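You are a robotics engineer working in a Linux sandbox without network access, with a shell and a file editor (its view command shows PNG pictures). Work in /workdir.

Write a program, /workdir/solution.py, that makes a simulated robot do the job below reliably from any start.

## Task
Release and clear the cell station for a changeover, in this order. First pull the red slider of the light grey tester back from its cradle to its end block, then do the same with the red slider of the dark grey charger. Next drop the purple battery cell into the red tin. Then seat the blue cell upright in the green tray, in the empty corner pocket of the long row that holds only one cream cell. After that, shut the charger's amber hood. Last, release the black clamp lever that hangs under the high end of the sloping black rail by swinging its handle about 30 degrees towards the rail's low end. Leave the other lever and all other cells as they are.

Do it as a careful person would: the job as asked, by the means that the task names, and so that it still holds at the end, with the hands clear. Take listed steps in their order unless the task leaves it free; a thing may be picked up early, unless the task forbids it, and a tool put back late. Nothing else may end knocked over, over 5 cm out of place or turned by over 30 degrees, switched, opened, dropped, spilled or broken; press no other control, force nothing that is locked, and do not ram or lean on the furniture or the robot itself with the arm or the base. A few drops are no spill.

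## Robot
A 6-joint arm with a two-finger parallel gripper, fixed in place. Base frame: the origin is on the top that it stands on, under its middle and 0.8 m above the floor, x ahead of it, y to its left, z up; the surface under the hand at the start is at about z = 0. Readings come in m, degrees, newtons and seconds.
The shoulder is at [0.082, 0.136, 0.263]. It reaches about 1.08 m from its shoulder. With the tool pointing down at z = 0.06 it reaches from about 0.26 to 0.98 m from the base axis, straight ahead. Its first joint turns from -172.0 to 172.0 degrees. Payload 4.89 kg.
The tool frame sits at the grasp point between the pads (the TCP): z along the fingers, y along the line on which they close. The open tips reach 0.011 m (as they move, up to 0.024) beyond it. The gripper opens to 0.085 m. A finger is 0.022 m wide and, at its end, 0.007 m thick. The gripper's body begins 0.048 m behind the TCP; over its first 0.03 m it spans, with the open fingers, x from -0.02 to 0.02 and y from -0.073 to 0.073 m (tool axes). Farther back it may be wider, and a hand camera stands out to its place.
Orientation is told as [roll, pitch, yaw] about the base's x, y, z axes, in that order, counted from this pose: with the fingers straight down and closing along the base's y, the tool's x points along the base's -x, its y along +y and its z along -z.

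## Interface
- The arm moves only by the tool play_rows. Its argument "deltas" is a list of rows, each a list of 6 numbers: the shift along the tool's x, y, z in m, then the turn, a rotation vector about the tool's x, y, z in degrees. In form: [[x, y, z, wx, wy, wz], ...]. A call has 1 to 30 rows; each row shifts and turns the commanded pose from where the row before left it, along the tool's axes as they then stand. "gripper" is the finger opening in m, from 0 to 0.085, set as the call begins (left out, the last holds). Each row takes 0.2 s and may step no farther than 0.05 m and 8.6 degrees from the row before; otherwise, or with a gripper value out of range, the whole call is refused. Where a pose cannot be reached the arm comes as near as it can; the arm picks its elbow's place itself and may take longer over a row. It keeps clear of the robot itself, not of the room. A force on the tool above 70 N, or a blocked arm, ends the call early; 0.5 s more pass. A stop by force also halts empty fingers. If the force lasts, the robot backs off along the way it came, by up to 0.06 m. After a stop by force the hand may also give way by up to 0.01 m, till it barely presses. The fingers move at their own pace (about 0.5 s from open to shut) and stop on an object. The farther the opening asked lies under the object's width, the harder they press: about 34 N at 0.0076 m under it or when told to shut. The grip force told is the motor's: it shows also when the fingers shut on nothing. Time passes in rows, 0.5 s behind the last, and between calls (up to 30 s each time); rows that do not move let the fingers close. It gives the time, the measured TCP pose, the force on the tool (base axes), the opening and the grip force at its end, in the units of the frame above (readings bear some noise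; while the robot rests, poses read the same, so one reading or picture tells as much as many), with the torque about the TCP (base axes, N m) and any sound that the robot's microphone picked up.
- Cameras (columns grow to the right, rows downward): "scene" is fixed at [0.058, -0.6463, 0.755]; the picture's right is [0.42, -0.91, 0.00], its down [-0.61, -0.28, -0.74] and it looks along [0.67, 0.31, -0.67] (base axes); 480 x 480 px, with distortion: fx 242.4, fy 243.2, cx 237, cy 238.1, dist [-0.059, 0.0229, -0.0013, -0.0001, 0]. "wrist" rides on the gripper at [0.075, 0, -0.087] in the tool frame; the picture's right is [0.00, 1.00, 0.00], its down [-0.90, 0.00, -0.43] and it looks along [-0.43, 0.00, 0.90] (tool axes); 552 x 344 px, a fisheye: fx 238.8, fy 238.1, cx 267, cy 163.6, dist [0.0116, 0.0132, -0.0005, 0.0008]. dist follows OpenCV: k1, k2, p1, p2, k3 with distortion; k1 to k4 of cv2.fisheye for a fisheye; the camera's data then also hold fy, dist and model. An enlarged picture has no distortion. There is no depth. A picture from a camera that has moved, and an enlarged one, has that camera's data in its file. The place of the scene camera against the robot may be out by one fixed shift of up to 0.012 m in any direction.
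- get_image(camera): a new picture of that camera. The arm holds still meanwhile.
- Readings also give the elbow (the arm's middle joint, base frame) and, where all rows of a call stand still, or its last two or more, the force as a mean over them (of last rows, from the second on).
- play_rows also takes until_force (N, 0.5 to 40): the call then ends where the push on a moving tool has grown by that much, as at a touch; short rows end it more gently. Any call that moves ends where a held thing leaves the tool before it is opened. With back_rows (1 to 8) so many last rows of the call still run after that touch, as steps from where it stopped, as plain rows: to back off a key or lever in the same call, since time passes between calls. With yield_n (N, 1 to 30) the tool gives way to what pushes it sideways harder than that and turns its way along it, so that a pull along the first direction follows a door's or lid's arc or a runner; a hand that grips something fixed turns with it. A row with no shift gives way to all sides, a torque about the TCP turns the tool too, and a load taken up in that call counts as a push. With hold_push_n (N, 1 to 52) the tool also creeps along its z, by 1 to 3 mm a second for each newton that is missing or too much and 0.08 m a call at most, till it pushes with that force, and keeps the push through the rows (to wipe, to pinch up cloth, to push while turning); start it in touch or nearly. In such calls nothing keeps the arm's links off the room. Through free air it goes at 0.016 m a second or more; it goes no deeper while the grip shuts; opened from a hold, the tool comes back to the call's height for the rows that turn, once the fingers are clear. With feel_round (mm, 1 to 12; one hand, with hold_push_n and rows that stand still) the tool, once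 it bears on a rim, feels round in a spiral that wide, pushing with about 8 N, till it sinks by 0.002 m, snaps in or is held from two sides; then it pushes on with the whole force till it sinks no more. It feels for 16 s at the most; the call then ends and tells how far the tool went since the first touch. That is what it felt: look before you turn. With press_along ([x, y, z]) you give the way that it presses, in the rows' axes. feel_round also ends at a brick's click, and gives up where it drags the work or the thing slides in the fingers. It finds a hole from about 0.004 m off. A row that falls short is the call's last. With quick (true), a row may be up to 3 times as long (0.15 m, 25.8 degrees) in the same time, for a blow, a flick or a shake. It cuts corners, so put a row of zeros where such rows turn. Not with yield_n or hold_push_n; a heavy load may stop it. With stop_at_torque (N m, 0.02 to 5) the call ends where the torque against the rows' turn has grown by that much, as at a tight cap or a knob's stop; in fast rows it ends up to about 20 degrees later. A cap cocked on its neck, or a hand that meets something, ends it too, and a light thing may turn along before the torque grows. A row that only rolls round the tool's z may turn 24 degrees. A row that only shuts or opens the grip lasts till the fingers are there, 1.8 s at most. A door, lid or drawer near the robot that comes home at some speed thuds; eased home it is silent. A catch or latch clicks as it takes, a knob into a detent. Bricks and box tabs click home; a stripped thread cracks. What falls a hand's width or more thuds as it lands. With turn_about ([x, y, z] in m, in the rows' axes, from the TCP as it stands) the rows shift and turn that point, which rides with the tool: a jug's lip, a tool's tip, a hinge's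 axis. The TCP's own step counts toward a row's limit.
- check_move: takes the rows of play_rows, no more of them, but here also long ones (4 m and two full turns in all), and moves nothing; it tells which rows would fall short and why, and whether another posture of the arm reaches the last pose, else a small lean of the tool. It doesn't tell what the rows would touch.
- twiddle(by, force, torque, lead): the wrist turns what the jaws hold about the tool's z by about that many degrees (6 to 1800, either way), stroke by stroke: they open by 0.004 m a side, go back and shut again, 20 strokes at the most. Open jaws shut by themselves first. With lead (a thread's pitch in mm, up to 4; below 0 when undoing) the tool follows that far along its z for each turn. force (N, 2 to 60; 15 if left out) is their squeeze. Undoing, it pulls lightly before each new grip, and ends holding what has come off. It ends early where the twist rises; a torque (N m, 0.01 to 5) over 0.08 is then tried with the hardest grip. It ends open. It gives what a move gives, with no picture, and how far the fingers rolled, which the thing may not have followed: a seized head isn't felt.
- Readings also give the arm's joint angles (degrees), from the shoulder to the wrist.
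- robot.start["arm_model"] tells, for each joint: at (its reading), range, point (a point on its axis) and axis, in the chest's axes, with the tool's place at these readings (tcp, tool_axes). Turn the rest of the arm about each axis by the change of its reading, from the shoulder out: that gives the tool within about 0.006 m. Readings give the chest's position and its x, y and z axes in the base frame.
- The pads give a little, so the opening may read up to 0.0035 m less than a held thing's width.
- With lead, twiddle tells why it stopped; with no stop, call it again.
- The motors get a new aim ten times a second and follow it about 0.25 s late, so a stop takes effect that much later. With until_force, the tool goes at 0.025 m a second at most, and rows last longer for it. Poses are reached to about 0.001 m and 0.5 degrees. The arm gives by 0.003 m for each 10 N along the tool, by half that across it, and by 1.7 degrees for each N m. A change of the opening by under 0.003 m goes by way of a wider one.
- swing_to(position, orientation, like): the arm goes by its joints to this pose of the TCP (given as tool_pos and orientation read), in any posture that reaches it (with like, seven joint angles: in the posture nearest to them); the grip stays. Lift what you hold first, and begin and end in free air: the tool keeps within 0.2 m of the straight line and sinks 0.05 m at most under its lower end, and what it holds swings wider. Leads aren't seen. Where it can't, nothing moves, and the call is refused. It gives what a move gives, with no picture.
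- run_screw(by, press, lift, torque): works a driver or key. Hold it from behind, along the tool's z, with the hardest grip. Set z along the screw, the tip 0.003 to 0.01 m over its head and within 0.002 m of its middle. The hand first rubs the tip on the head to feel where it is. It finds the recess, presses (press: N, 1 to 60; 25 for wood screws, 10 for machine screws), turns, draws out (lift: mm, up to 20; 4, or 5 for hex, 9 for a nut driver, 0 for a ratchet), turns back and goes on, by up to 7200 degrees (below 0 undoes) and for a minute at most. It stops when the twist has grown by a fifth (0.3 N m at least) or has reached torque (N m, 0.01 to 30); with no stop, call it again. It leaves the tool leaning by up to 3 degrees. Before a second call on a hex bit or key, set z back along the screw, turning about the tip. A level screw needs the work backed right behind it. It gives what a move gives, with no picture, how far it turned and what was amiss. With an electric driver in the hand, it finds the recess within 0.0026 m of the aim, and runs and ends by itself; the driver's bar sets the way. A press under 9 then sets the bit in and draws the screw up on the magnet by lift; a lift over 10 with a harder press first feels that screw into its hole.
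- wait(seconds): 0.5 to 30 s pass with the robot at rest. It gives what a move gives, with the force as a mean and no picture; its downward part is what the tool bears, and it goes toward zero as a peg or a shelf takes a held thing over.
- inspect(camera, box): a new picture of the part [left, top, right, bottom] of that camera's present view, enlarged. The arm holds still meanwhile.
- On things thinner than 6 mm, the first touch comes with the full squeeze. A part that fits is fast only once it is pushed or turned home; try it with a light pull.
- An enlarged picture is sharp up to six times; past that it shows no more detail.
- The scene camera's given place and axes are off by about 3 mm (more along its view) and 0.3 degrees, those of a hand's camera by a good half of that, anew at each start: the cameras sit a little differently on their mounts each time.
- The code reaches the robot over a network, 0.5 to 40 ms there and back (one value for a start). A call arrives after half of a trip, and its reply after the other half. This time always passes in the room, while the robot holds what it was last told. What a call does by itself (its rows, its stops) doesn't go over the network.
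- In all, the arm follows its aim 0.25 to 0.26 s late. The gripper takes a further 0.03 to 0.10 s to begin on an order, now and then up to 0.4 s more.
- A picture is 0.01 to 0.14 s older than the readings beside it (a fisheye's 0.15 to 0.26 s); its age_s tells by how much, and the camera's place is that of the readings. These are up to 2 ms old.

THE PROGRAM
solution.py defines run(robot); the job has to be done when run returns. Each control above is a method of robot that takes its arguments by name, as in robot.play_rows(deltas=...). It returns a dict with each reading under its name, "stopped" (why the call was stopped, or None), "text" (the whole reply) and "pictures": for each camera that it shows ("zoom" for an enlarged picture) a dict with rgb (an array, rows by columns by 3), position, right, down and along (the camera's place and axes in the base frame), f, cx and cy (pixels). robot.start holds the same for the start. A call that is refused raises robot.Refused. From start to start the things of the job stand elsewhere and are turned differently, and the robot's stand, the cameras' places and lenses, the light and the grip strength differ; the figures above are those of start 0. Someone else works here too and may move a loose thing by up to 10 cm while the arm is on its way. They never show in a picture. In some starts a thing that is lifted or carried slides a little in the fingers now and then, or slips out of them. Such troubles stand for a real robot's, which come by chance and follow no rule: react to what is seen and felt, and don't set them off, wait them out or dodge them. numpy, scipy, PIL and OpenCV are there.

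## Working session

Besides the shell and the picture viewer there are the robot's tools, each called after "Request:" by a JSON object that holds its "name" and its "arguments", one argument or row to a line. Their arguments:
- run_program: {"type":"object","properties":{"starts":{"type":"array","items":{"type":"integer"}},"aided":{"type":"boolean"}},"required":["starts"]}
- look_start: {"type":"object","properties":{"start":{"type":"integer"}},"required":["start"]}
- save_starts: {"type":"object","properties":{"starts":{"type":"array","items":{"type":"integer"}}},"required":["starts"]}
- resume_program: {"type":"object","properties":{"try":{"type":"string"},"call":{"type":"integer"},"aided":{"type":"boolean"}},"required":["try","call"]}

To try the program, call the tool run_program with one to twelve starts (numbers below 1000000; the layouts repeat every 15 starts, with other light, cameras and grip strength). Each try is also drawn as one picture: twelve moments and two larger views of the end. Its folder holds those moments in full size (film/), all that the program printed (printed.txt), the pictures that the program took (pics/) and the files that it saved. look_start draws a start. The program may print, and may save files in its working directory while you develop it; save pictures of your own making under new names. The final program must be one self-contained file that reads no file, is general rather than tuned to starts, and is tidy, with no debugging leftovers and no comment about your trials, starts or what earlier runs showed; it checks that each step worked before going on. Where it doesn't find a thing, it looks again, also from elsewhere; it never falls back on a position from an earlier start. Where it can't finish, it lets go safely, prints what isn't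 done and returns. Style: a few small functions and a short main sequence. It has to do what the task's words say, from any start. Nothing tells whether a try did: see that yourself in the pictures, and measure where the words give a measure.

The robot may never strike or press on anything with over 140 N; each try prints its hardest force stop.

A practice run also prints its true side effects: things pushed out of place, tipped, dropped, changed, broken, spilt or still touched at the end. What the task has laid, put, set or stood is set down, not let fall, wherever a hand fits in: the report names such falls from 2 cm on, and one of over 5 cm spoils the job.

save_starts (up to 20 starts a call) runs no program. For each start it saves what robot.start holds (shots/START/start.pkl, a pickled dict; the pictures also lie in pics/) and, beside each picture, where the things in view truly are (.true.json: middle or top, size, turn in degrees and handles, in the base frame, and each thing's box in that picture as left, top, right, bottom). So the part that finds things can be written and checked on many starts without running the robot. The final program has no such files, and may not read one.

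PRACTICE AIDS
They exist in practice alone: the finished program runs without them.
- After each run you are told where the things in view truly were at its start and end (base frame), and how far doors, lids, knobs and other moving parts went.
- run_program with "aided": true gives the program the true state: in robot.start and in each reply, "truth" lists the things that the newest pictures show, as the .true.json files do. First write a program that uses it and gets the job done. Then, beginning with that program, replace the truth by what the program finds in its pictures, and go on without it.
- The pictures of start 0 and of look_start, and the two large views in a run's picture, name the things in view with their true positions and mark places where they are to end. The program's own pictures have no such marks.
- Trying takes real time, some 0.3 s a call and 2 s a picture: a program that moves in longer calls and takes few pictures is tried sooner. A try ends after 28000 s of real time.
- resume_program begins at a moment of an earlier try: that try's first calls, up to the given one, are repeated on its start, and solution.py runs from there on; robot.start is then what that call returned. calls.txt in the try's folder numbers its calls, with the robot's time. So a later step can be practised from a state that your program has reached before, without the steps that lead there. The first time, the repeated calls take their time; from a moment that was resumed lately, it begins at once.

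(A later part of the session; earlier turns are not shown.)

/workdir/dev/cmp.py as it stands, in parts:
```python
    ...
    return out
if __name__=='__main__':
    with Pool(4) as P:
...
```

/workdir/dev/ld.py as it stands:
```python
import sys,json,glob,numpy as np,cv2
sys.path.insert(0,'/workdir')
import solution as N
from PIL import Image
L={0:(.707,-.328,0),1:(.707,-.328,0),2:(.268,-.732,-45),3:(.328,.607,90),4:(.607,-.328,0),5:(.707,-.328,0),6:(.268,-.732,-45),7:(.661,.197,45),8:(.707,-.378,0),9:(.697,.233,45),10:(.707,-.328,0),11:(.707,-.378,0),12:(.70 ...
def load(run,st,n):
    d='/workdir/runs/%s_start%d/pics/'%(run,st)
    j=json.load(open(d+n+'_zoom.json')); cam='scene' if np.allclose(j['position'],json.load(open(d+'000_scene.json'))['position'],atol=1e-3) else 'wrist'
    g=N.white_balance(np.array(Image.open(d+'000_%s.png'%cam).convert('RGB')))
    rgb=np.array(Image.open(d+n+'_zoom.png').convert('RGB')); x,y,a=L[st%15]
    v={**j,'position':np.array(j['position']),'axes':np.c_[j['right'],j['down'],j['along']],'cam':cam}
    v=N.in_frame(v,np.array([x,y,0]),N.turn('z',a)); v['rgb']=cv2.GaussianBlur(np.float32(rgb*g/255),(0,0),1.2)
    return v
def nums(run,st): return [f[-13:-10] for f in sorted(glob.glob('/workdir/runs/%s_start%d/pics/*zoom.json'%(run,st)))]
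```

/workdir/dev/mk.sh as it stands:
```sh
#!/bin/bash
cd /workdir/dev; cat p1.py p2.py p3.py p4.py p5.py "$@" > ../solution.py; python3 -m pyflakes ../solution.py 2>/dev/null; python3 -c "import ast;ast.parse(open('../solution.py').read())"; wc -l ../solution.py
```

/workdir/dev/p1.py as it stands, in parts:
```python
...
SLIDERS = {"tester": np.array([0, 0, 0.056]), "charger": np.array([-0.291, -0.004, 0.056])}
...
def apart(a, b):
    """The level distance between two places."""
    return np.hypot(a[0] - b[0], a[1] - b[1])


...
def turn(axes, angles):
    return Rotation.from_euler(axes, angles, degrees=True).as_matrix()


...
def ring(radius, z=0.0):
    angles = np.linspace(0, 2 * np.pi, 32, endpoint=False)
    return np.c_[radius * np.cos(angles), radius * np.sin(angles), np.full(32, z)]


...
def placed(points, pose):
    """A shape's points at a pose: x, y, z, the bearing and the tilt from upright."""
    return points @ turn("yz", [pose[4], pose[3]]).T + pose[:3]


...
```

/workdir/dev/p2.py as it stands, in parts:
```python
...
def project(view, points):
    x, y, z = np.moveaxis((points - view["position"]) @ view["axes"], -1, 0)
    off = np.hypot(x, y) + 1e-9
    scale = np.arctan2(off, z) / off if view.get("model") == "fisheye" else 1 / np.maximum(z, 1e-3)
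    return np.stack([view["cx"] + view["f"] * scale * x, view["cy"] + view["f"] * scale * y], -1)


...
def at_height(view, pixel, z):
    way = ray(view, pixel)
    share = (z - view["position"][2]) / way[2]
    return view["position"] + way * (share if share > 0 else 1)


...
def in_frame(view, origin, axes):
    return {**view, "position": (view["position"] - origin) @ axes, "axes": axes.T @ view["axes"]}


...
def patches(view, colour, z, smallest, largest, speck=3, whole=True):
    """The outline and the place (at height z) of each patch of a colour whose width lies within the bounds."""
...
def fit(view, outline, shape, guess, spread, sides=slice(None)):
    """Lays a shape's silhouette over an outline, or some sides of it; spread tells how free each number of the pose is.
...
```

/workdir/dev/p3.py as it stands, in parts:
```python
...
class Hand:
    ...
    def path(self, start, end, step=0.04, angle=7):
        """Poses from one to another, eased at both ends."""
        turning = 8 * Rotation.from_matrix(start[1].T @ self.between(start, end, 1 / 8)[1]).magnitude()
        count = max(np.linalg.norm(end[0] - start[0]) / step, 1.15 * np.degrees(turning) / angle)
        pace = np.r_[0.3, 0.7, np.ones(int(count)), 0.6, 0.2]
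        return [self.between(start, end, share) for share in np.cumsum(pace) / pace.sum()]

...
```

View /tmp/a.png

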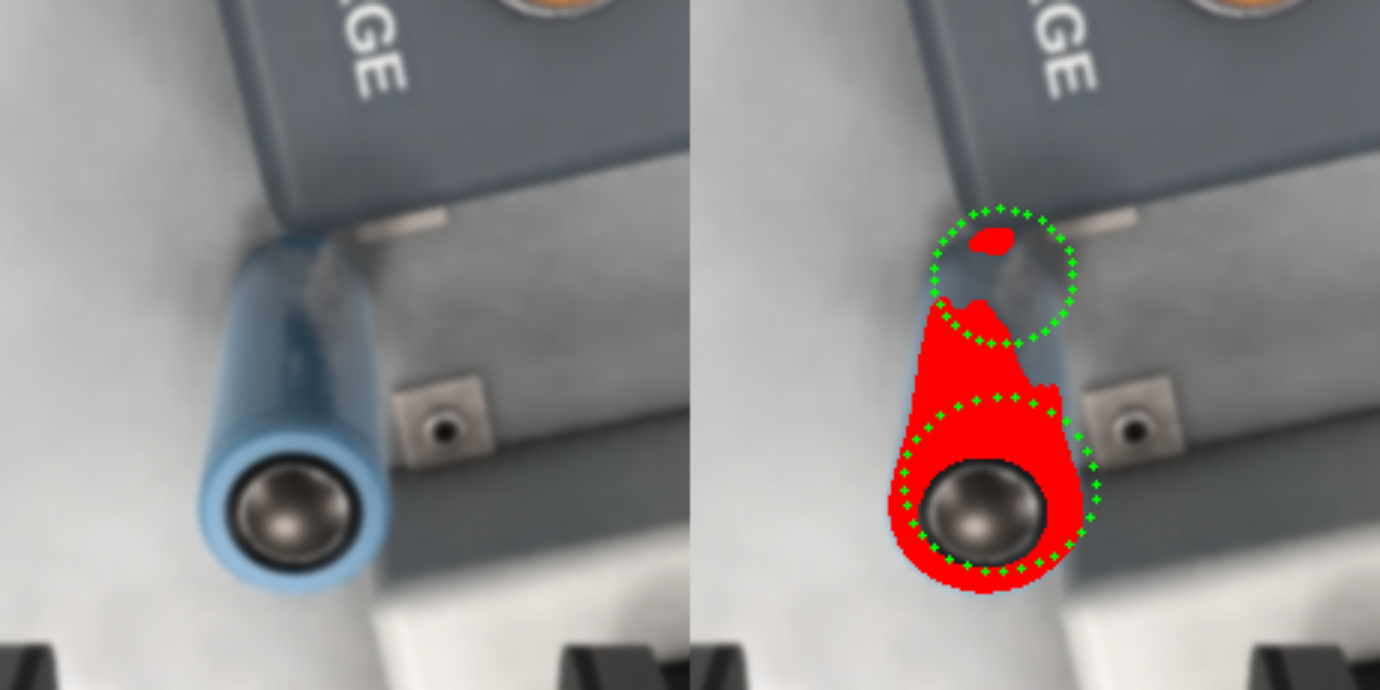

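```bash
cd /workdir/dev; nproc; ls ../runs | sed 's/_.*//' | uniq -c | tr '\n' ' '; ls ../runs/049_start343; cat > /tmp/stat.py <<'E'
import os; os.environ['OMP_NUM_THREADS']='1'; os.environ['OPENBLAS_NUM_THREADS']='1'
import sys,pickle; sys.path.insert(0,'/workdir/dev')
from ld import *
from multiprocessing import Pool
cv2.setNumThreads(1)
def job(a):
    run,st=a; out=[]
    try: ns=nums(run,st)
    except Exception: return out
    for n in ns:
        try: v=load(run,st,n)
        except Exception as e: continue
        for col in ('blue','purple'):
            for outline,place in N.patches(v,col,0.035,0.015,0.095):
                if N.apart(place,N.SLIDERS['charger']/2)<0.6:
                    out.append((run,st,n,col,v['cam'],outline,place))
    return out
if __name__=='__main__':
    ds=sorted(glob.glob('/workdir/runs/0[2-4]*_start*'))
    jobs=[(os.path.basename(d)[:3],int(d.split('start')[1])) for d in ds]
    with Pool(os.cpu_count()) as p: r=sum(p.map(job,jobs,1),[])
    pickle.dump(r,open('/tmp/patches.pkl','wb')); print(len(jobs),len(r))
E
time python3 /tmp/stat.py
```

```text
2
      1 002       1 003       1 004       1 005       4 006       1 007       1 008       1 011       1 012       2 013       2 014       7 015       1 016       9 017       2 018       1 019       1 020       1 021       4 022       4 023      10 024       8 025       4 026       6 027       4 028      12 029      12 030       2 031       1 032       1 033       8 034       1 035       7 036       1 038       6 039       8 040       1 041       1 042       1 043       2 044       8 045       1 046       1 047       8 048       8 049       1 log.txt calls.txt
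film
film.png
pics
printed.txt
solution.py
132 1909
real	3m34.242s
user	6m29.009s
sys	0m15.:00s
```

```bash
cd /workdir/dev; cat > /tmp/stat2.py <<'E'
import os; os.environ['OMP_NUM_THREADS']='1'; os.environ['OPENBLAS_NUM_THREADS']='1'
import sys,pickle; sys.path.insert(0,'/workdir/dev')
from ld import *
from itertools import product
from multiprocessing import Pool
cv2.setNumThreads(1)
UPPER=np.r_[N.ring(N.CELL_RADIUS,-0.005),N.ring(N.CELL_RADIUS,0.035)]
def light(run,st,n):
    d='/workdir/runs/%s_start%d/pics/'%(run,st)
    j=json.load(open(d+n+'_zoom.json')); x,y,a=L[st%15]
    v={**j,'position':np.array(j['position']),'axes':np.c_[j['right'],j['down'],j['along']]}
    v=N.in_frame(v,np.array([x,y,0]),N.turn('z',a)); w,h=Image.open(d+n+'_zoom.png').size; v['rgb']=np.empty((h,w,0)); return v
def job(a):
    run,st,n,col,cam,outline,place=a
    v=light(run,st,n); fs=[]
    for (way,tilt),aloft in product(((0, 0), (0, 90), (60, 90), (120, 90)), (0, 1)):
        height = (N.CELL_RADIUS if tilt else N.CELL_LENGTH / 2) + 0.035 * aloft
        guess = N.at_height(v, N.project(v, place), height)
        spread = [0.1, 0.1, 0.01 if aloft else 1e-4, 100, 5 if aloft and tilt else 0.01]
        mf,pose=N.fit(v, outline, N.CELL, [*guess, way, tilt], spread)
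        fs.append((mf+0.2*(tilt>0)+0.6*aloft,pose))
    fs.append(N.fit(v,outline,UPPER,[*place,0,0],[0.1,0.1,1e-4,0.01,0.01]))
    return (run,st,n,col,cam,place,np.linalg.norm(place-v['position']),fs)
if __name__=='__main__':
    r=pickle.load(open('/tmp/patches.pkl','rb'))
    with Pool(2) as p: o=p.map(job,r,8)
    pickle.dump(o,open('/tmp/fits.pkl','wb'))
E
time python3 /tmp/stat2.py
cat > /tmp/stat3.py <<'E'
import sys,pickle; sys.path.insert(0,'/workdir/dev')
from ld import *
o=pickle.load(open('/tmp/fits.pkl','rb'))
for run,st,n,col,cam,place,dist,fs in o:
    if any(f[1] is None for f in fs): continue
    k=int(np.argmin([f[0] for f in fs[:8]]))
    if cam=='wrist' and dist<0.24 and dist>0.12 and (k!=0 or fs[0][0]>1.0) :
        low=N.placed(N.CELL,fs[k][1])[:,2].min()
        print(run,st,n,col,place.round(3)[:2],'d%.2f'%dist,'stand %.2f'%fs[0][0],'best',k,'%.2f'%fs[k][0],'low %.3f'%low,'upper %.2f'%fs[8][0],((fs[8][1]-fs[0][1])[:2]*1000).round(1))
E
python3 /tmp/stat3.py > /tmp/s3.txt; wc -l /tmp/s3.txt; awk '$0 ~ /./' /tmp/s3.txt | head -150
```

```text
Still running in the background as job /tmp/bash_jobs.1000/aaf93ceb25a4 (pid 10492).
```

```bash
cat /tmp/bash_jobs.1000/aaf93ceb25a4/stdout | cut -c1-130 | head -160; cat /tmp/bash_jobs.1000/aaf93ceb25a4/stderr | tail
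```

```text
352 /tmp/s3.txt
021 4 047 blue [-0.053 -0.17 ] d0.16 stand 5.10 best 6 0.58 low -0.000 upper 6.79 [-3.5  4.2]
021 4 051 blue [-0.046 -0.181] d0.17 stand 8.83 best 6 0.60 low -0.000 upper 9.36 [ 0.3 -0.4]
021 4 057 blue [-0.065 -0.15 ] d0.14 stand 5.96 best 6 0.43 low -0.000 upper 3.23 [-12.1  20.5]
022 4 059 blue [-0.153 -0.17 ] d0.22 stand 2.59 best 6 1.74 low -0.000 upper 3.09 [-2.2 11.6]
022 4 122 blue [-0.019 -0.144] d0.20 stand 7.33 best 4 0.68 low -0.000 upper 7.73 [-4.4  1.4]
022 4 128 blue [-0.014 -0.153] d0.17 stand 7.57 best 4 0.69 low -0.000 upper 8.02 [2.1 2.4]
022 4 148 blue [-0.218 -0.16 ] d0.17 stand 7.10 best 4 0.70 low -0.000 upper 7.87 [-0.5 -1.1]
022 4 165 blue [-0.218 -0.159] d0.17 stand 7.05 best 4 0.70 low -0.000 upper 7.83 [-0.4 -1. ]
022 4 182 blue [-0.215 -0.156] d0.17 stand 6.99 best 4 0.69 low -0.000 upper 7.79 [-0.3 -0.9]
022 4 199 blue [-0.217 -0.153] d0.17 stand 7.00 best 4 0.86 low -0.000 upper 7.75 [-0.3 -2. ]
022 4 216 blue [-0.219 -0.159] d0.17 stand 7.26 best 4 0.67 low -0.000 upper 7.94 [ 0.6 -0.4]
022 4 232 blue [-0.216 -0.151] d0.17 stand 7.10 best 4 0.74 low -0.000 upper 7.86 [-0.2 -1.9]
022 6 063 purple [-0.119 -0.061] d0.17 stand 7.37 best 6 0.42 low -0.000 upper 8.08 [-1.8  1.4]
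022 6 069 blue [-0.179 -0.094] d0.22 stand 8.54 best 3 2.27 low -0.008 upper 4.89 [3.4 2.8]
022 6 069 purple [-0.117 -0.051] d0.18 stand 8.06 best 2 0.40 low -0.000 upper 8.22 [2.6 3.1]
022 6 095 purple [-0.111 -0.155] d0.17 stand 4.27 best 4 0.47 low -0.000 upper 5.96 [-2.4 -1.2]
022 6 112 purple [-0.103 -0.151] d0.17 stand 4.32 best 4 0.48 low -0.000 upper 5.99 [-2.2 -1.1]
022 6 130 purple [-0.103 -0.15 ] d0.17 stand 4.15 best 4 0.49 low -0.000 upper 5.87 [-2.4 -1.3]
022 6 147 purple [-0.102 -0.15 ] d0.17 stand 4.16 best 4 0.56 low -0.000 upper 5.85 [-2.3 -1.2]
022 6 164 purple [-0.103 -0.152] d0.17 stand 4.32 best 4 0.48 low -0.000 upper 5.99 [-2.4 -1.2]
022 6 181 purple [-0.108 -0.154] d0.17 stand 4.28 best 4 0.43 low -0.000 upper 5.99 [-2.2 -1.1]
022 8 063 purple [-0.102 -0.138] d0.18 stand 5.02 best 6 0.71 low -0.000 upper 6.58 [-6.8  6.5]
022 8 090 purple [-0.109 -0.145] d0.18 stand 4.93 best 6 0.74 low -0.000 upper 6.52 [-1.3  1. ]
022 8 117 purple [-0.11  -0.144] d0.18 stand 5.03 best 6 0.74 low -0.000 upper 6.57 [-1.1  0.9]
022 8 143 purple [-0.107 -0.145] d0.18 stand 4.97 best 6 0.61 low -0.000 upper 6.58 [-1.4  1.1]
022 8 169 purple [-0.109 -0.145] d0.18 stand 4.90 best 6 0.70 low -0.000 upper 6.51 [-1.2  1. ]
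022 8 194 purple [-0.108 -0.145] d0.18 stand 4.84 best 6 0.71 low -0.000 upper 6.45 [-3.2  3.4]
022 8 219 purple [-0.109 -0.144] d0.18 stand 4.56 best 6 0.72 low -0.000 upper 6.23 [-8.   6.5]
023 4 063 purple [-0.201 -0.108] d0.17 stand 4.13 best 4 0.57 low -0.000 upper 5.81 [-2.3 -2. ]
023 6 064 purple [-0.118 -0.065] d0.17 stand 7.54 best 6 0.40 low -0.000 upper 8.12 [-3.5  2.3]
023 6 070 blue [-0.18  -0.096] d0.22 stand 7.37 best 3 2.12 low -0.009 upper 3.79 [6.1 6.5]
023 6 070 purple [-0.114 -0.055] d0.18 stand 8.05 best 6 0.41 low -0.000 upper 8.19 [3.8 4.2]
023 7 141 purple [ 0.076 -0.138] d0.17 stand 7.05 best 6 0.72 low -0.000 upper 7.81 [ 0.5 -1.7]
023 7 210 blue [0.15 0.05] d0.19 stand 3.04 best 1 0.86 low 0.040 upper 4.72 [-3.8 -6.7]
023 7 211 blue [0.15  0.051] d0.19 stand 5.75 best 1 0.90 low 0.039 upper 8.87 [-2.1  3.3]
023 8 063 purple [-0.121 -0.116] d0.18 stand 4.90 best 6 0.73 low -0.000 upper 6.47 [-7.  5.]
023 8 118 blue [ 0.12  -0.032] d0.18 stand 4.52 best 2 0.80 low -0.000 upper 6.21 [-9.1 -4.6]
023 8 159 blue [-0.094 -0.151] d0.17 stand 7.28 best 2 0.85 low -0.000 upper 7.93 [0.9 0.4]
023 8 165 blue [-0.135 -0.155] d0.15 stand 6.27 best 2 0.49 low -0.000 upper 3.70 [-30.1  -2.9]
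023 8 222 blue [0.136 0.038] d0.19 stand 1.70 best 1 1.19 low 0.024 upper 3.18 [-0.9 -0.8]
023 8 223 blue [0.139 0.031] d0.19 stand 5.30 best 1 1.38 low 0.038 upper 8.28 [-0.3  0.1]
024 30 102 purple [0.044 0.263] d0.24 stand 2.66 best 3 1.77 low -0.018 upper 4.31 [-8.7  3.8]
024 30 127 blue [ 0.136 -0.005] d0.19 stand 1.07 best 1 1.05 low 0.017 upper 2.54 [-1.9 -1.2]
024 30 128 blue [ 0.139 -0.014] d0.19 stand 5.28 best 1 1.45 low 0.038 upper 8.31 [-0.4  0.1]
024 31 124 blue [0.136 0.039] d0.19 stand 1.50 best 1 1.18 low 0.021 upper 2.98 [0.7 1.6]
024 31 125 blue [0.143 0.031] d0.19 stand 6.58 best 1 1.29 low 0.043 upper 9.63 [2.2 4.7]
024 32 122 blue [0.137 0.007] d0.19 stand 1.52 best 1 1.15 low 0.022 upper 3.01 [-1.8 -2.3]
024 32 123 blue [ 0.138 -0.002] d0.19 stand 5.26 best 1 1.49 low 0.037 upper 8.26 [-0.4  0.1]
024 33 123 blue [0.139 0.029] d0.19 stand 1.53 best 1 1.18 low 0.020 upper 3.03 [0.7 1.9]
024 33 124 blue [0.146 0.029] d0.19 stand 5.31 best 1 1.56 low 0.037 upper 8.32 [-0.2  0.4]
024 34 123 blue [ 0.15  -0.047] d0.20 stand 3.93 best 1 0.78 low 0.042 upper 5.96 [-3.  -5.1]
024 34 124 blue [ 0.151 -0.051] d0.20 stand 6.61 best 1 1.11 low 0.042 upper 9.83 [-10.4  -0.5]
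024 35 122 blue [0.136 0.039] d0.19 stand 1.11 best 0 1.11 low 0.000 upper 2.56 [1.6 2.5]
024 35 123 blue [0.143 0.03 ] d0.19 stand 5.68 best 1 1.29 low 0.039 upper 8.69 [2.6 5.3]
024 36 123 blue [0.14  0.012] d0.19 stand 1.65 best 1 1.16 low 0.023 upper 3.18 [0.5 1.3]
024 36 124 blue [0.147 0.01 ] d0.19 stand 5.82 best 1 1.43 low 0.040 upper 8.92 [-0.2  0.4]
024 37 122 blue [0.153 0.057] d0.20 stand 4.27 best 1 0.88 low 0.043 upper 6.32 [-6.8  5.1]
024 37 123 blue [0.154 0.056] d0.20 stand 6.93 best 1 1.03 low 0.044 upper 10.23 [-11.7   6.1]
024 38 124 blue [0.134 0.041] d0.19 stand 1.71 best 1 1.20 low 0.024 upper 3.17 [0.4 1.2]
024 38 125 blue [0.14  0.036] d0.19 stand 5.81 best 1 1.28 low 0.040 upper 8.77 [2.3 4.4]
024 39 120 blue [0.136 0.016] d0.19 stand 1.48 best 1 1.13 low 0.021 upper 2.98 [-0.6 -0.6]
024 39 121 blue [0.144 0.015] d0.19 stand 5.72 best 1 1.23 low 0.039 upper 8.77 [2.1 4.5]
025 10 061 purple [ 0.018 -0.119] d0.18 stand 4.74 best 6 0.42 low -0.000 upper 6.46 [-8.4  6.1]
025 10 106 blue [0.11  0.046] d0.23 stand 1.20 best 1 0.89 low 0.023 upper 2.30 [-2.   0.2]
025 10 114 blue [0.123 0.061] d0.20 stand 3.68 best 1 0.78 low 0.026 upper 6.58 [-14.7  -9.8]
025 10 121 blue [0.111 0.055] d0.22 stand 1.81 best 1 0.82 low 0.027 upper 3.48 [ 0.  -0.2]
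025 10 130 blue [0.131 0.05 ] d0.21 stand 3.87 best 1 0.78 low 0.028 upper 7.01 [-19.1  -1.9]
025 10 142 blue [0.102 0.022] d0.20 stand 3.37 best 1 0.73 low 0.025 upper 6.37 [-0.5 15.9]
025 10 148 blue [0.102 0.059] d0.22 stand 1.73 best 1 0.78 low 0.028 upper 2.86 [ 0.3 -0.2]
025 10 154 blue [0.116 0.055] d0.21 stand 2.35 best 1 0.76 low 0.026 upper 4.43 [ 0.  -0.3]
025 10 171 blue [0.123 0.062] d0.20 stand 3.77 best 1 0.76 low 0.026 upper 6.51 [-18.8 -13.1]
025 10 177 blue [0.112 0.054] d0.22 stand 1.76 best 1 0.82 low 0.026 upper 3.42 [ 0.  -0.2]
025 10 180 blue [0.114 0.056] d0.20 stand 2.21 best 1 0.78 low 0.026 upper 4.12 [-0.1 -0.1]
025 10 184 blue [0.123 0.061] d0.20 stand 3.79 best 1 0.78 low 0.026 upper 6.50 [-19.4 -12.1]
025 10 191 blue [0.111 0.053] d0.22 stand 1.74 best 1 0.83 low 0.025 upper 3.37 [-0.  -0.2]
025 10 194 blue [0.115 0.056] d0.20 stand 2.23 best 1 0.76 low 0.026 upper 4.16 [-0.1 -0.1]
025 12 030 blue [-0.149 -0.095] d0.19 stand 1.22 best 0 1.22 low -0.000 upper 0.47 [-0.2  0.1]
025 12 056 purple [-0.14   0.061] d0.18 stand 8.05 best 6 0.55 low -0.000 upper 8.16 [3.3 3.1]
025 13 059 purple [-0.064 -0.121] d0.17 stand 7.13 best 6 0.54 low -0.000 upper 7.83 [-1.6  1. ]
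025 13 120 blue [-0.204 -0.145] d0.15 stand 6.45 best 2 0.46 low -0.000 upper 3.53 [-29.7   2.1]
025 13 123 blue [-0.204 -0.152] d0.15 stand 6.15 best 2 0.51 low -0.000 upper 3.61 [-28.8  -5.7]
025 13 182 blue [0.148 0.075] d0.19 stand 3.12 best 1 0.96 low 0.040 upper 4.79 [-0.3  0.1]
025 13 182 purple [-0.034  0.216] d0.22 stand 16.35 best 3 3.00 low -0.059 upper 12.29 [-0.  0.]
025 13 183 blue [0.151 0.073] d0.19 stand 6.25 best 1 0.90 low 0.041 upper 9.42 [-3.1  3.2]
025 14 060 purple [-0.062  0.028] d0.23 stand 9.64 best 7 1.06 low 0.045 upper 11.53 [ 0.1 -9.7]
025 14 066 purple [-0.062 -0.006] d0.24 stand 1.72 best 7 0.93 low 0.042 upper 2.00 [-1.4 47.3]
025 2 081 blue [ 0.051 -0.129] d0.18 stand 4.53 best 2 0.57 low -0.000 upper 6.26 [-10.5   3.2]
025 2 125 blue [-0.098 -0.151] d0.17 stand 7.36 best 2 0.35 low -0.000 upper 8.09 [-0.2 -0.2]
025 2 131 blue [-0.139 -0.155] d0.15 stand 6.10 best 2 0.30 low -0.000 upper 3.53 [-29.5  -3.3]
025 2 190 blue [0.132 0.003] d0.19 stand 2.04 best 1 1.21 low 0.028 upper 3.53 [-0.5 -0.3]
025 2 191 blue [ 0.135 -0.004] d0.19 stand 5.80 best 1 1.57 low 0.041 upper 8.78 [-0.4  0.1]
025 3 067 purple [ 0.124 -0.091] d0.18 stand 4.23 best 2 0.93 low -0.000 upper 5.93 [-9.9  4.4]
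025 3 112 blue [0.086 0.06 ] d0.23 stand 1.45 best 0 1.45 low -0.000 upper 0.70 [-0.   0.1]
025 3 142 blue [0.148 0.025] d0.19 stand 3.54 best 1 1.51 low 0.027 upper 6.38 [-0.6  1.6]
026 10 061 purple [ 0.02  -0.111] d0.22 stand 4.00 best 2 0.41 low -0.000 upper 5.88 [-5.1  3.5]
026 10 067 purple [ 0.019 -0.115] d0.18 stand 4.64 best 2 0.37 low -0.000 upper 6.40 [-8.5  4.7]
026 10 111 blue [0.111 0.045] d0.23 stand 1.15 best 1 0.94 low 0.022 upper 2.28 [-1.  -0.1]
026 10 119 blue [0.123 0.06 ] d0.20 stand 3.75 best 1 0.77 low 0.026 upper 6.48 [-19.5 -12.9]
026 10 123 blue [0.123 0.061] d0.23 stand 2.96 best 1 0.75 low 0.026 upper 5.86 [-18.8 -13.5]
026 12 031 blue [-0.149 -0.094] d0.19 stand 1.23 best 0 1.23 low -0.000 upper 0.48 [-0.2  0.1]
026 12 057 purple [-0.142  0.008] d0.18 stand 8.08 best 6 0.36 low 0.000 upper 8.29 [3.2 0.3]
026 12 096 purple [-0.1   -0.155] d0.17 stand 7.05 best 4 0.49 low -0.000 upper 7.90 [-0.1 -1.4]
026 12 102 purple [-0.099 -0.141] d0.18 stand 4.97 best 4 0.34 low -0.000 upper 6.64 [1.1 9.5]
026 12 150 blue [0.054 0.007] d0.20 stand 1.99 best 0 1.99 low 0.000 upper 1.99 [-1.7  1. ]
026 12 174 blue [0.066 0.013] d0.23 stand 1.06 best 0 1.06 low 0.000 upper 2.42 [-2.6  0.2]
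026 12 177 blue [0.089 0.041] d0.22 stand 5.15 best 1 0.94 low 0.037 upper 8.53 [-17.4  -6.5]
026 14 057 purple [-0.163  0.119] d0.22 stand 12.09 best 2 0.43 low -0.000 upper 11.55 [-11.8   6.7]
026 14 066 purple [-0.159  0.116] d0.17 stand 7.26 best 2 0.38 low -0.000 upper 8.09 [ 1.2 -0.6]
026 14 076 purple [-0.159  0.116] d0.17 stand 7.18 best 2 0.44 low -0.000 upper 7.98 [0.1 0.1]
026 14 096 purple [-0.169  0.127] d0.22 stand 6.28 best 2 0.32 low 0.000 upper 8.14 [-12.9   7. ]
026 14 101 purple [-0.169  0.127] d0.22 stand 6.37 best 2 0.30 low 0.000 upper 8.23 [-11.2   6.6]
026 14 106 purple [-0.168  0.127] d0.22 stand 6.56 best 2 0.33 low 0.000 upper 8.37 [-12.8   7.1]
026 6 059 purple [-0.155  0.22 ] d0.18 stand 9.48 best 4 0.64 low -0.000 upper 9.50 [-4.  -2.2]
026 6 097 purple [-0.101 -0.155] d0.17 stand 7.23 best 4 0.46 low -0.000 upper 8.02 [-0.1 -1.4]
026 6 146 blue [0.058 0.01 ] d0.22 stand 3.35 best 1 1.28 low 0.036 upper 5.49 [-1.8 -0.9]
026 6 153 blue [0.096 0.041] d0.23 stand 6.24 best 1 0.77 low 0.041 upper 9.63 [-21.9  -6.4]
027 0 046 purple [0.102 0.209] d0.24 stand 4.99 best 2 1.30 low -0.000 upper 6.58 [-1.8  0.1]
027 0 057 purple [0.101 0.215] d0.16 stand 4.29 best 3 2.16 low -0.011 upper 5.53 [-5.9  1.3]
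027 0 070 purple [0.106 0.217] d0.20 stand 7.33 best 2 1.48 low -0.000 upper 7.91 [-0.3 -0. ]
027 0 074 purple [0.1   0.214] d0.17 stand 4.19 best 3 2.04 low -0.011 upper 5.50 [-5.7  1.3]
027 1 066 purple [ 0.153 -0.025] d0.21 stand 3.52 best 6 0.82 low -0.000 upper 5.23 [-3.4  3.8]
027 1 073 purple [ 0.147 -0.046] d0.17 stand 8.31 best 6 0.73 low -0.000 upper 6.88 [-8.  -6.5]
027 1 112 purple [-0.101 -0.15 ] d0.20 stand 8.24 best 4 0.68 low -0.000 upper 8.73 [-0.1 -0.2]
027 1 116 purple [-0.099 -0.152] d0.18 stand 7.03 best 4 0.77 low -0.000 upper 7.88 [-0.2 -1.7]
027 1 168 blue [-0.149 -0.027] d0.18 stand 9.12 best 4 0.87 low -0.000 upper 9.14 [-1.9 -6.6]
027 1 175 blue [-0.161 -0.026] d0.17 stand 7.72 best 4 0.83 low -0.000 upper 7.68 [-5.  1.]
027 1 207 blue [-0.097 -0.145] d0.17 stand 7.04 best 4 0.89 low -0.000 upper 7.80 [0.1 1.3]
027 1 250 blue [0.163 0.025] d0.20 stand 4.05 best 1 0.84 low 0.037 upper 5.90 [-17.8  10.4]
027 14 107 blue [0.107 0.101] d0.20 stand 1.86 best 1 0.80 low 0.024 upper 3.38 [ 0.  -0.3]
027 14 111 blue [0.107 0.103] d0.23 stand 1.69 best 1 0.76 low 0.026 upper 3.56 [-0.1 -0. ]
027 14 128 blue [0.152 0.061] d0.19 stand 3.30 best 1 0.84 low 0.041 upper 5.02 [-3.  -4.3]
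027 14 129 blue [0.153 0.061] d0.19 stand 6.74 best 1 0.95 low 0.043 upper 9.92 [-10.   -4.5]
027 5 118 blue [-0.141  0.088] d0.17 stand 8.01 best 6 0.47 low -0.000 upper 8.15 [ 5.7 -0.7]
027 5 151 blue [-0.217 -0.148] d0.18 stand 7.65 best 4 0.48 low -0.000 upper 8.38 [0.5 1.4]
027 6 059 purple [-0.27   0.186] d0.17 stand 5.81 best 2 0.26 low -0.000 upper 3.00 [-29.7   6.8]
027 6 120 blue [-0.08  -0.105] d0.19 stand 7.79 best 4 0.51 low -0.000 upper 8.44 [0.9 1.3]
027 6 125 blue [-0.106 -0.124] d0.16 stand 5.64 best 4 0.30 low -0.000 upper 2.82 [-22.4 -18.5]
027 6 184 blue [0.137 0.009] d0.19 stand 1.87 best 1 1.17 low 0.026 upper 3.40 [1.1 2.3]
027 6 185 blue [0.144 0.003] d0.20 stand 6.72 best 1 1.28 low 0.044 upper 9.89 [-3.  -3.8]
027 9 068 blue [-0.202 -0.007] d0.23 stand 9.86 best 7 7.98 low -0.065 upper 8.86 [-0.1  0. ]
027 9 068 purple [-0.141 -0.018] d0.22 stand 11.09 best 4 0.64 low -0.000 upper 11.10 [-0. -0.]
027 9 076 blue [-0.202 -0.007] d0.23 stand 9.54 best 7 7.60 low -0.064 upper 8.55 [-0.  0.]
027 9 076 purple [-0.14  -0.018] d0.22 stand 11.23 best 4 0.64 low -0.000 upper 11.08 [-0.3  4.5]
027 9 098 blue [-0.204 -0.005] d0.24 stand 10.90 best 3 6.86 low -0.066 upper 9.26 [-0.1 -0.1]
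027 9 098 purple [-0.139 -0.017] d0.22 stand 10.33 best 4 0.65 low -0.000 upper 10.87 [0.1 2.5]
027 9 103 blue [-0.203 -0.005] d0.24 stand 10.88 best 3 6.94 low -0.066 upper 9.27 [-0.1 -0. ]
027 9 103 purple [-0.139 -0.016] d0.22 stand 10.36 best 4 0.65 low -0.000 upper 10.88 [-0.1  1.9]
027 9 108 purple [-0.139 -0.017] d0.22 stand 10.37 best 4 0.68 low -0.000 upper 10.87 [0.  0.6]
028 0 067 purple [0.062 0.278] d0.23 stand 3.80 best 3 2.56 low -0.017 upper 1.22 [-14.5   0.8]
028 0 103 blue [ 0.138 -0.015] d0.19 stand 1.06 best 0 1.06 low -0.000 upper 1.69 [-9.2  6.5]

real	14m39.384s
user	28m27.557s
sys	0m1.139s
```

```bash
cat > /tmp/stat4.py <<'E'
import sys,pickle; sys.path.insert(0,'/workdir/dev')
from ld import *
o=pickle.load(open('/tmp/fits.pkl','rb'))
home=[]
print('--- outcome changes')
for run,st,n,col,cam,place,dist,fs in o:
    if any(f[1] is None for f in fs): continue
    k=int(np.argmin([f[0] for f in fs[:8]])); old=k if fs[k][0]<1.8 else None
    c=[f[0] if N.placed(N.CELL,f[1])[:,2].min()>-0.008 else 9 for f in fs]; c[8]+=0.6
    k2=int(np.argmin(c)); new=k2 if c[k2]<1.8 else None
    if cam=='wrist' and dist<0.24 and col=='blue' and abs(fs[0][1][0]+0.157)<0.004 and int(run)>=29: home.append(fs[0][0])
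    if old!=new:
        print(run,st,n,col,cam[0],place.round(3)[:2],'d%.2f'%dist,'old',old,'%.2f'%fs[k][0],'z%.3f'%N.placed(N.CELL,fs[k][1])[:,2].min(),'new',new,'%.2f'%c[k2],((fs[k2][1]-fs[k][1])[:2]*1000).round())
print(np.percentile(home,[10,50,75,90,95,100]).round(2),len(home))
E
python3 /tmp/stat4.py
```

```text
--- outcome changes
022 7 061 blue w [-0.153 -0.067] d0.31 old 0 1.68 z-0.000 new 8 1.22 [ 1. -0.]
023 4 127 purple w [-0.247  0.227] d0.32 old 7 1.29 z-0.018 new 6 1.35 [1. 2.]
023 4 130 purple w [-0.25  0.22] d0.35 old 7 1.40 z-0.016 new None 2.02 [-15.   8.]
023 6 096 purple s [-0.191  0.337] d0.59 old 0 1.72 z-0.000 new 8 1.63 [ 2. -1.]
023 7 103 blue w [-0.153 -0.068] d0.31 old 0 1.70 z-0.000 new 8 1.21 [-3.  1.]
023 7 161 purple w [-0.255  0.361] d0.25 old 3 1.29 z-0.013 new 2 1.36 [-1. -0.]
023 8 086 purple w [-0.159  0.233] d0.25 old 7 1.31 z-0.014 new 6 1.35 [-2. -0.]
023 8 197 purple w [-0.159  0.233] d0.32 old 7 1.32 z-0.021 new 1 1.37 [-30.  20.]
023 8 232 blue w [0.121 0.05 ] d0.24 old 0 1.44 z-0.000 new 8 1.09 [-4.  4.]
024 30 102 purple w [0.044 0.263] d0.24 old 3 1.77 z-0.018 new None 2.01 [-31.   9.]
024 30 138 blue w [0.122 0.006] d0.25 old 0 1.44 z-0.000 new 8 1.12 [-4.  4.]
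024 31 138 blue w [0.117 0.044] d0.24 old 0 1.25 z-0.000 new 8 1.12 [-3.  3.]
024 32 134 blue w [0.123 0.018] d0.24 old 1 1.65 z-0.025 new 8 1.40 [-23.  12.]
024 33 135 blue w [0.12  0.036] d0.24 old 0 1.39 z-0.000 new 8 1.05 [-4.  3.]
024 34 137 blue w [ 0.113 -0.055] d0.25 old 0 0.88 z-0.000 new 8 0.88 [-0.  1.]
024 35 133 blue w [0.12  0.042] d0.24 old 0 1.34 z-0.000 new 8 1.12 [-4.  3.]
024 36 098 purple w [-0.182  0.29 ] d0.25 old 3 1.32 z-0.013 new 2 1.33 [-1.  1.]
024 36 134 blue w [0.124 0.019] d0.25 old 1 1.64 z-0.023 new 8 1.52 [-23.  11.]
024 37 134 blue w [0.115 0.049] d0.25 old 0 0.97 z-0.000 new 8 0.91 [-0.  1.]
024 38 135 blue w [0.12  0.047] d0.25 old 0 1.43 z-0.000 new 8 1.04 [-4.  4.]
024 39 131 blue w [0.12 0.03] d0.24 old 1 1.46 z-0.022 new 8 0.96 [-10.   9.]
025 10 138 purple w [-0.157  0.204] d0.33 old 3 1.22 z-0.013 new 2 1.68 [ 2. -3.]
025 10 162 purple w [-0.154  0.2  ] d0.36 old 3 1.41 z-0.015 new None 2.53 [ 5. -3.]
025 11 058 purple w [-0.175  0.128] d0.36 old None 1.92 z-0.000 new 8 1.36 [-6.  6.]
025 12 030 blue w [-0.149 -0.095] d0.19 old 0 1.22 z-0.000 new 8 1.07 [-0.  0.]
025 13 054 blue w [-0.157 -0.046] d0.43 old 1 1.13 z-0.025 new 6 1.18 [-1. -4.]
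025 13 079 purple w [-0.025  0.216] d0.25 old 3 1.40 z-0.012 new 6 1.42 [-1. -1.]
025 13 115 purple w [-0.014  0.211] d0.39 old 3 1.40 z-0.013 new None 2.50 [-19.   9.]
025 13 157 blue w [-0.219 -0.152] d0.57 old 1 1.09 z-0.032 new 7 1.18 [-1. 55.]
025 13 157 purple w [-0.015  0.212] d0.39 old 3 1.40 z-0.013 new None 2.43 [-19.   9.]
025 13 193 blue w [0.115 0.069] d0.25 old 0 0.99 z-0.000 new 8 0.99 [-0.  1.]
025 2 120 purple w [-0.059  0.221] d0.37 old None 1.89 z-0.006 new 8 1.70 [-18.   6.]
025 2 166 purple w [-0.059  0.221] d0.37 old None 1.87 z-0.003 new 8 1.51 [-18.   6.]
025 2 201 blue w [0.121 0.016] d0.24 old 1 1.65 z-0.024 new 8 1.55 [-23.  12.]
025 3 090 purple w [-0.086  0.244] d0.25 old 3 1.45 z-0.017 new 2 1.73 [-1.  0.]
025 3 112 blue w [0.086 0.06 ] d0.23 old 0 1.45 z-0.000 new 8 1.30 [-0.  0.]
025 3 152 blue w [0.121 0.035] d0.24 old 0 1.46 z-0.000 new 8 0.88 [-3.  3.]
026 10 151 blue w [0.12  0.003] d0.24 old 0 1.24 z-0.000 new 8 1.21 [-4.  3.]
026 12 031 blue w [-0.149 -0.094] d0.19 old 0 1.23 z-0.000 new 8 1.08 [-0.  0.]
026 12 208 blue w [0.124 0.02 ] d0.25 old 0 1.36 z-0.000 new 8 1.22 [-5.  4.]
026 6 185 blue w [0.123 0.02 ] d0.24 old 1 1.61 z-0.024 new 8 1.51 [-23.  11.]
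027 1 261 blue w [0.121 0.045] d0.24 old 0 1.36 z-0.000 new 8 1.05 [-4.  4.]
027 5 055 purple w [-0.041 -0.08 ] d0.47 old 7 1.13 z0.017 new 8 1.02 [-5. 15.]
027 5 212 blue w [0.12  0.039] d0.24 old 1 1.51 z-0.020 new 8 1.04 [-9.  9.]
027 6 195 blue w [0.124 0.021] d0.24 old 1 1.62 z-0.024 new 8 1.55 [-24.  11.]
027 9 007 blue w [-0.161 -0.087] d0.58 old 0 1.08 z-0.000 new 8 1.06 [-7. -1.]
027 9 007 purple w [-0.136 -0.155] d0.59 old 3 1.04 z-0.004 new 8 0.88 [-24.  -4.]
028 0 117 purple w [0.025 0.342] d0.38 old 7 1.45 z-0.039 new None 7.78 [ -3. -33.]
028 0 130 blue w [0.117 0.006] d0.24 old 0 1.48 z-0.000 new 8 0.94 [-4.  4.]
028 13 078 blue w [-0.15  -0.046] d0.21 old None 1.89 z-0.000 new 8 1.53 [-1.  1.]
028 2 127 blue w [0.122 0.017] d0.25 old 1 1.65 z-0.024 new 8 1.51 [-23.  11.]
028 7 074 blue w [-0.161 -0.059] d0.45 old 7 1.20 z0.008 new 8 1.18 [-12.  18.]
028 7 124 blue w [-0.156 -0.068] d0.21 old 0 1.47 z-0.000 new 8 1.06 [-0.  2.]
029 106 083 blue w [-0.157 -0.066] d0.33 old 0 1.40 z-0.000 new 8 1.37 [0. 0.]
029 106 165 blue w [0.12  0.043] d0.24 old 0 1.47 z-0.000 new 8 1.03 [-5.  4.]
029 107 137 blue w [0.123 0.021] d0.24 old 1 1.64 z-0.023 new 8 1.49 [-21.  10.]
029 108 133 blue w [0.122 0.034] d0.25 old 0 1.38 z-0.000 new 8 1.08 [-4.  3.]
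029 109 104 purple w [-0.152  0.076] d0.34 old 7 1.79 z-0.014 new None 4.77 [-17.  29.]
029 109 104 purple w [-0.238  0.191] d0.25 old None 2.39 z-0.031 new 8 1.37 [-7. 25.]
029 111 134 blue w [0.119 0.019] d0.24 old 1 1.62 z-0.023 new 8 1.57 [-22.  11.]
029 113 099 purple w [-0.145  0.223] d0.26 old 7 1.23 z-0.011 new 2 1.23 [-0.  0.]
029 113 137 blue w [0.122 0.049] d0.24 old 0 1.46 z-0.000 new 8 0.99 [-4.  3.]
029 114 138 blue w [0.119 0.029] d0.24 old 0 1.35 z-0.000 new 8 1.13 [-4.  3.]
029 115 139 blue w [0.119 0.004] d0.25 old 0 1.37 z-0.000 new 8 1.09 [-4.  4.]
029 116 134 blue w [0.118 0.039] d0.24 old 0 1.39 z-0.000 new 8 1.06 [-4.  3.]
030 117 074 blue w [-0.152 -0.098] d0.19 old 0 1.26 z-0.000 new 8 1.11 [-0.  0.]
030 117 133 blue w [0.121 0.017] d0.25 old 0 1.46 z-0.000 new 8 1.02 [-4.  4.]
030 120 099 purple w [0.066 0.285] d0.23 old None 2.48 z-0.038 new 8 1.54 [-32.  -8.]
030 120 135 blue w [0.122 0.009] d0.24 old 0 1.31 z-0.000 new 8 1.16 [-4.  3.]
030 121 134 blue w [0.117 0.045] d0.24 old 0 1.26 z-0.000 new 8 1.13 [-2.  2.]
030 122 136 blue w [0.12  0.017] d0.24 old 1 1.64 z-0.024 new 8 1.51 [-22.  11.]
030 123 138 blue w [0.12  0.033] d0.24 old 0 1.29 z-0.000 new 8 1.21 [-4.  4.]
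030 124 105 purple w [-0.241  0.193] d0.25 old None 2.43 z-0.032 new 8 1.41 [-6. 24.]
030 125 134 blue w [0.122 0.043] d0.25 old 0 1.31 z-0.000 new 8 1.21 [-4.  3.]
030 126 134 blue w [0.12  0.019] d0.24 old 1 1.68 z-0.024 new 8 1.42 [-21.  11.]
030 127 087 blue w [-0.159 -0.062] d0.33 old 0 1.22 z-0.000 new 8 1.09 [0. 0.]
030 128 098 purple w [-0.158  0.224] d0.25 old 7 1.29 z-0.014 new 2 1.38 [-1.  1.]
030 128 135 blue w [0.118 0.048] d0.24 old 0 1.39 z-0.000 new 8 1.07 [-4.  4.]
031 117 074 blue w [-0.153 -0.098] d0.19 old 0 1.34 z-0.000 new 8 1.16 [-0.  0.]
031 117 133 blue w [0.119 0.016] d0.25 old 0 1.40 z-0.000 new 8 1.05 [-4.  4.]
031 128 098 purple w [-0.156  0.224] d0.25 old 7 1.30 z-0.013 new 6 1.35 [-1.  0.]
031 128 137 blue w [0.116 0.054] d0.24 old 0 1.40 z-0.000 new 8 0.96 [-3.  3.]
034 141 134 blue w [0.123 0.017] d0.24 old 1 1.66 z-0.023 new 8 1.53 [-22.  11.]
034 142 100 purple w [-0.253  0.383] d0.23 old 7 1.56 z-0.014 new None 1.90 [-33.  17.]
034 143 134 blue w [0.125 0.048] d0.25 old 0 1.46 z-0.000 new 8 1.12 [-4.  4.]
034 144 131 blue w [0.12  0.032] d0.24 old 0 1.44 z-0.000 new 8 1.01 [-4.  4.]
034 145 131 blue w [0.12  0.003] d0.25 old 0 1.30 z-0.000 new 8 1.19 [-4.  3.]
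034 146 133 blue w [0.121 0.04 ] d0.24 old 1 1.42 z-0.022 new 8 0.95 [-9.  9.]
034 147 075 blue w [-0.154 -0.098] d0.19 old 0 1.01 z-0.000 new 8 0.88 [-0.  0.]
034 147 135 blue w [0.118 0.014] d0.24 old 0 1.32 z-0.000 new 8 1.12 [-3.  3.]
034 148 095 purple w [-0.034  0.222] d0.23 old 3 1.36 z-0.020 new None 2.00 [-35.  17.]
034 148 136 blue w [0.118 0.066] d0.25 old 0 1.32 z-0.000 new 8 0.94 [-0.  0.]
035 148 095 purple w [-0.02   0.224] d0.24 old 3 1.34 z-0.013 new 6 1.58 [-1. -1.]
035 148 137 blue w [0.113 0.072] d0.25 old 0 1.04 z-0.000 new 8 0.92 [-0.  0.]
036 149 132 blue w [0.12  0.055] d0.25 old 0 0.99 z-0.000 new 8 0.96 [-0.  1.]
036 150 097 purple w [0.057 0.288] d0.22 old None 2.15 z-0.033 new 8 1.33 [-28.  -1.]
036 150 133 blue w [0.117 0.009] d0.25 old 0 1.21 z-0.000 new 8 1.21 [-3.  3.]
036 151 139 blue w [0.123 0.041] d0.24 old 1 1.54 z-0.025 new 8 0.90 [-11.  10.]
036 152 134 blue w [0.122 0.021] d0.24 old 1 1.74 z-0.028 new 8 1.21 [-23.  12.]
036 153 134 blue w [0.12  0.034] d0.24 old 0 1.28 z-0.000 new 8 1.22 [-4.  4.]
039 154 103 purple w [-0.24   0.192] d0.25 old None 2.55 z-0.032 new 8 1.48 [-7. 25.]
039 16 132 blue w [0.119 0.043] d0.24 old 0 1.39 z-0.000 new 8 1.04 [-3.  3.]
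039 169 104 purple w [-0.24   0.193] d0.25 old None 2.19 z-0.030 new 8 1.30 [-6. 23.]
039 194 133 blue w [0.113 0.059] d0.25 old 0 1.15 z-0.000 new 8 0.88 [-0.  0.]
039 21 100 purple w [-0.181  0.285] d0.25 old 3 1.38 z-0.015 new 6 1.54 [-1.  1.]
039 21 136 blue w [0.122 0.019] d0.24 old 1 1.72 z-0.024 new 8 1.37 [-22.  11.]
040 300 097 purple w [0.063 0.289] d0.23 old 1 1.67 z-0.028 new 8 1.39 [-21. -12.]
040 300 133 blue w [0.122 0.009] d0.25 old 0 1.28 z-0.000 new 8 1.12 [-2.  2.]
040 301 135 blue w [0.118 0.043] d0.24 old 0 1.32 z-0.000 new 8 1.14 [-4.  4.]
040 302 136 blue w [0.123 0.018] d0.24 old 1 1.64 z-0.023 new 8 1.55 [-22.  11.]
040 303 134 blue w [0.119 0.036] d0.25 old 0 1.35 z-0.000 new 8 1.03 [-2.  2.]
040 304 006 blue w [-0.156 -0.166] d0.47 old 0 1.23 z-0.000 new 8 1.01 [-8.  1.]
040 304 007 blue w [-0.16  -0.165] d0.47 old None 1.94 z-0.015 new 8 1.70 [-10.   4.]
040 304 117 purple w [-0.24  0.19] d0.25 old None 2.50 z-0.032 new 8 1.45 [-7. 25.]
040 306 003 blue s [-0.153 -0.091] d0.81 old 5 1.74 z-0.002 new 8 0.92 [ 2. 10.]
040 306 135 blue w [0.122 0.021] d0.24 old 1 1.64 z-0.022 new 8 1.53 [-22.  10.]
040 307 105 purple w [-0.254  0.38 ] d0.23 old 7 1.54 z-0.016 new None 1.97 [-32.  18.]
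044 303 134 blue w [0.119 0.037] d0.24 old 0 1.35 z-0.000 new 8 1.06 [-4.  3.]
044 306 003 blue s [-0.153 -0.091] d0.81 old 5 1.74 z-0.002 new 8 0.92 [ 2. 10.]
044 306 136 blue w [0.123 0.021] d0.24 old 1 1.64 z-0.021 new 8 1.58 [-21.  10.]
045 308 137 blue w [0.121 0.053] d0.25 old 0 1.37 z-0.000 new 8 1.06 [-3.  3.]
045 309 136 blue w [0.12  0.031] d0.24 old 0 1.44 z-0.000 new 8 1.10 [-4.  4.]
045 310 097 purple w [-0.157  0.2  ] d0.25 old 7 1.25 z-0.013 new 2 1.28 [-1.  0.]
045 310 133 blue w [0.121 0.004] d0.24 old 0 1.46 z-0.000 new 8 1.01 [-4.  4.]
045 311 136 blue w [0.12  0.039] d0.24 old 0 1.38 z-0.000 new 8 1.08 [-4.  3.]
045 312 087 blue w [-0.149 -0.097] d0.19 old 0 1.80 z-0.000 new 8 1.62 [ 0. -0.]
045 312 149 blue w [0.121 0.018] d0.24 old 0 1.32 z-0.000 new 8 1.14 [-4.  3.]
045 313 092 purple w [-0.042  0.203] d0.24 old 7 1.51 z-0.008 new 6 1.57 [-1. -0.]
045 317 133 blue w [0.122 0.019] d0.24 old 1 1.68 z-0.024 new 8 1.38 [-23.  11.]
046 317 133 blue w [0.123 0.018] d0.24 old 1 1.62 z-0.024 new 8 1.52 [-23.  11.]
048 330 101 purple w [0.066 0.274] d0.23 old None 2.13 z-0.038 new 8 1.16 [-33.  -6.]
048 330 137 blue w [0.121 0.006] d0.24 old 0 1.26 z-0.000 new 8 1.21 [-4.  3.]
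048 331 097 purple w [-0.181  0.336] d0.25 old 3 1.40 z-0.014 new 2 1.59 [-0.  2.]
048 331 133 blue w [0.119 0.045] d0.24 old 0 1.36 z-0.000 new 8 1.03 [-3.  3.]
048 332 137 blue w [0.119 0.016] d0.24 old 1 1.60 z-0.024 new 8 1.48 [-22.  12.]
048 335 135 blue w [0.118 0.042] d0.24 old 0 1.34 z-0.000 new 8 1.11 [-4.  4.]
048 336 135 blue w [0.125 0.022] d0.24 old 1 1.61 z-0.023 new 8 1.57 [-22.  10.]
049 338 098 purple w [-0.154  0.215] d0.25 old 7 1.36 z-0.014 new 2 1.51 [0. 2.]
049 338 137 blue w [0.121 0.047] d0.24 old 0 1.39 z-0.000 new 8 1.07 [-4.  4.]
049 339 134 blue w [0.116 0.027] d0.24 old 0 1.44 z-0.000 new 8 1.05 [-4.  4.]
049 342 075 blue w [-0.151 -0.094] d0.19 old 0 1.32 z-0.000 new 8 1.17 [ 0. -0.]
049 342 134 blue w [0.119 0.021] d0.24 old 0 1.30 z-0.000 new 8 1.11 [-3.  3.]
049 343 095 purple w [-0.025  0.232] d0.24 old 3 1.54 z-0.015 new 1 1.72 [-34.   9.]
049 343 102 blue w [-0.147 -0.05 ] d0.21 old None 1.97 z-0.024 new 8 1.22 [-15.   5.]
049 343 107 blue w [-0.148 -0.05 ] d0.20 old None 2.05 z-0.021 new 8 1.34 [-12.   4.]
049 343 116 blue w [-0.147 -0.049] d0.20 old None 2.01 z-0.019 new 8 1.33 [-12.   3.]
049 343 128 purple w [-0.018  0.229] d0.37 old 3 1.49 z-0.014 new 8 1.02 [-21.   5.]
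049 343 139 blue w [-0.148 -0.049] d0.20 old None 1.97 z-0.023 new 8 1.26 [-14.   4.]
049 343 154 blue w [-0.147 -0.05 ] d0.21 old None 1.97 z-0.020 new 8 1.29 [-13.   3.]
049 343 167 blue w [-0.148 -0.05 ] d0.20 old None 2.10 z-0.020 new 8 1.22 [-13.   4.]
049 343 172 blue w [-0.148 -0.05 ] d0.20 old None 2.03 z-0.022 new 8 1.29 [-13.   4.]
049 343 176 blue w [-0.148 -0.05 ] d0.20 old None 2.07 z-0.022 new 8 1.29 [-14.   4.]
049 343 182 blue w [-0.147 -0.05 ] d0.20 old None 2.00 z-0.022 new 8 1.32 [-13.   4.]
049 347 139 blue w [0.124 0.02 ] d0.24 old 1 1.54 z-0.020 new 0 1.67 [-10.   5.]
[0.25 0.43 0.66 1.3  2.19 2.35] 105
```

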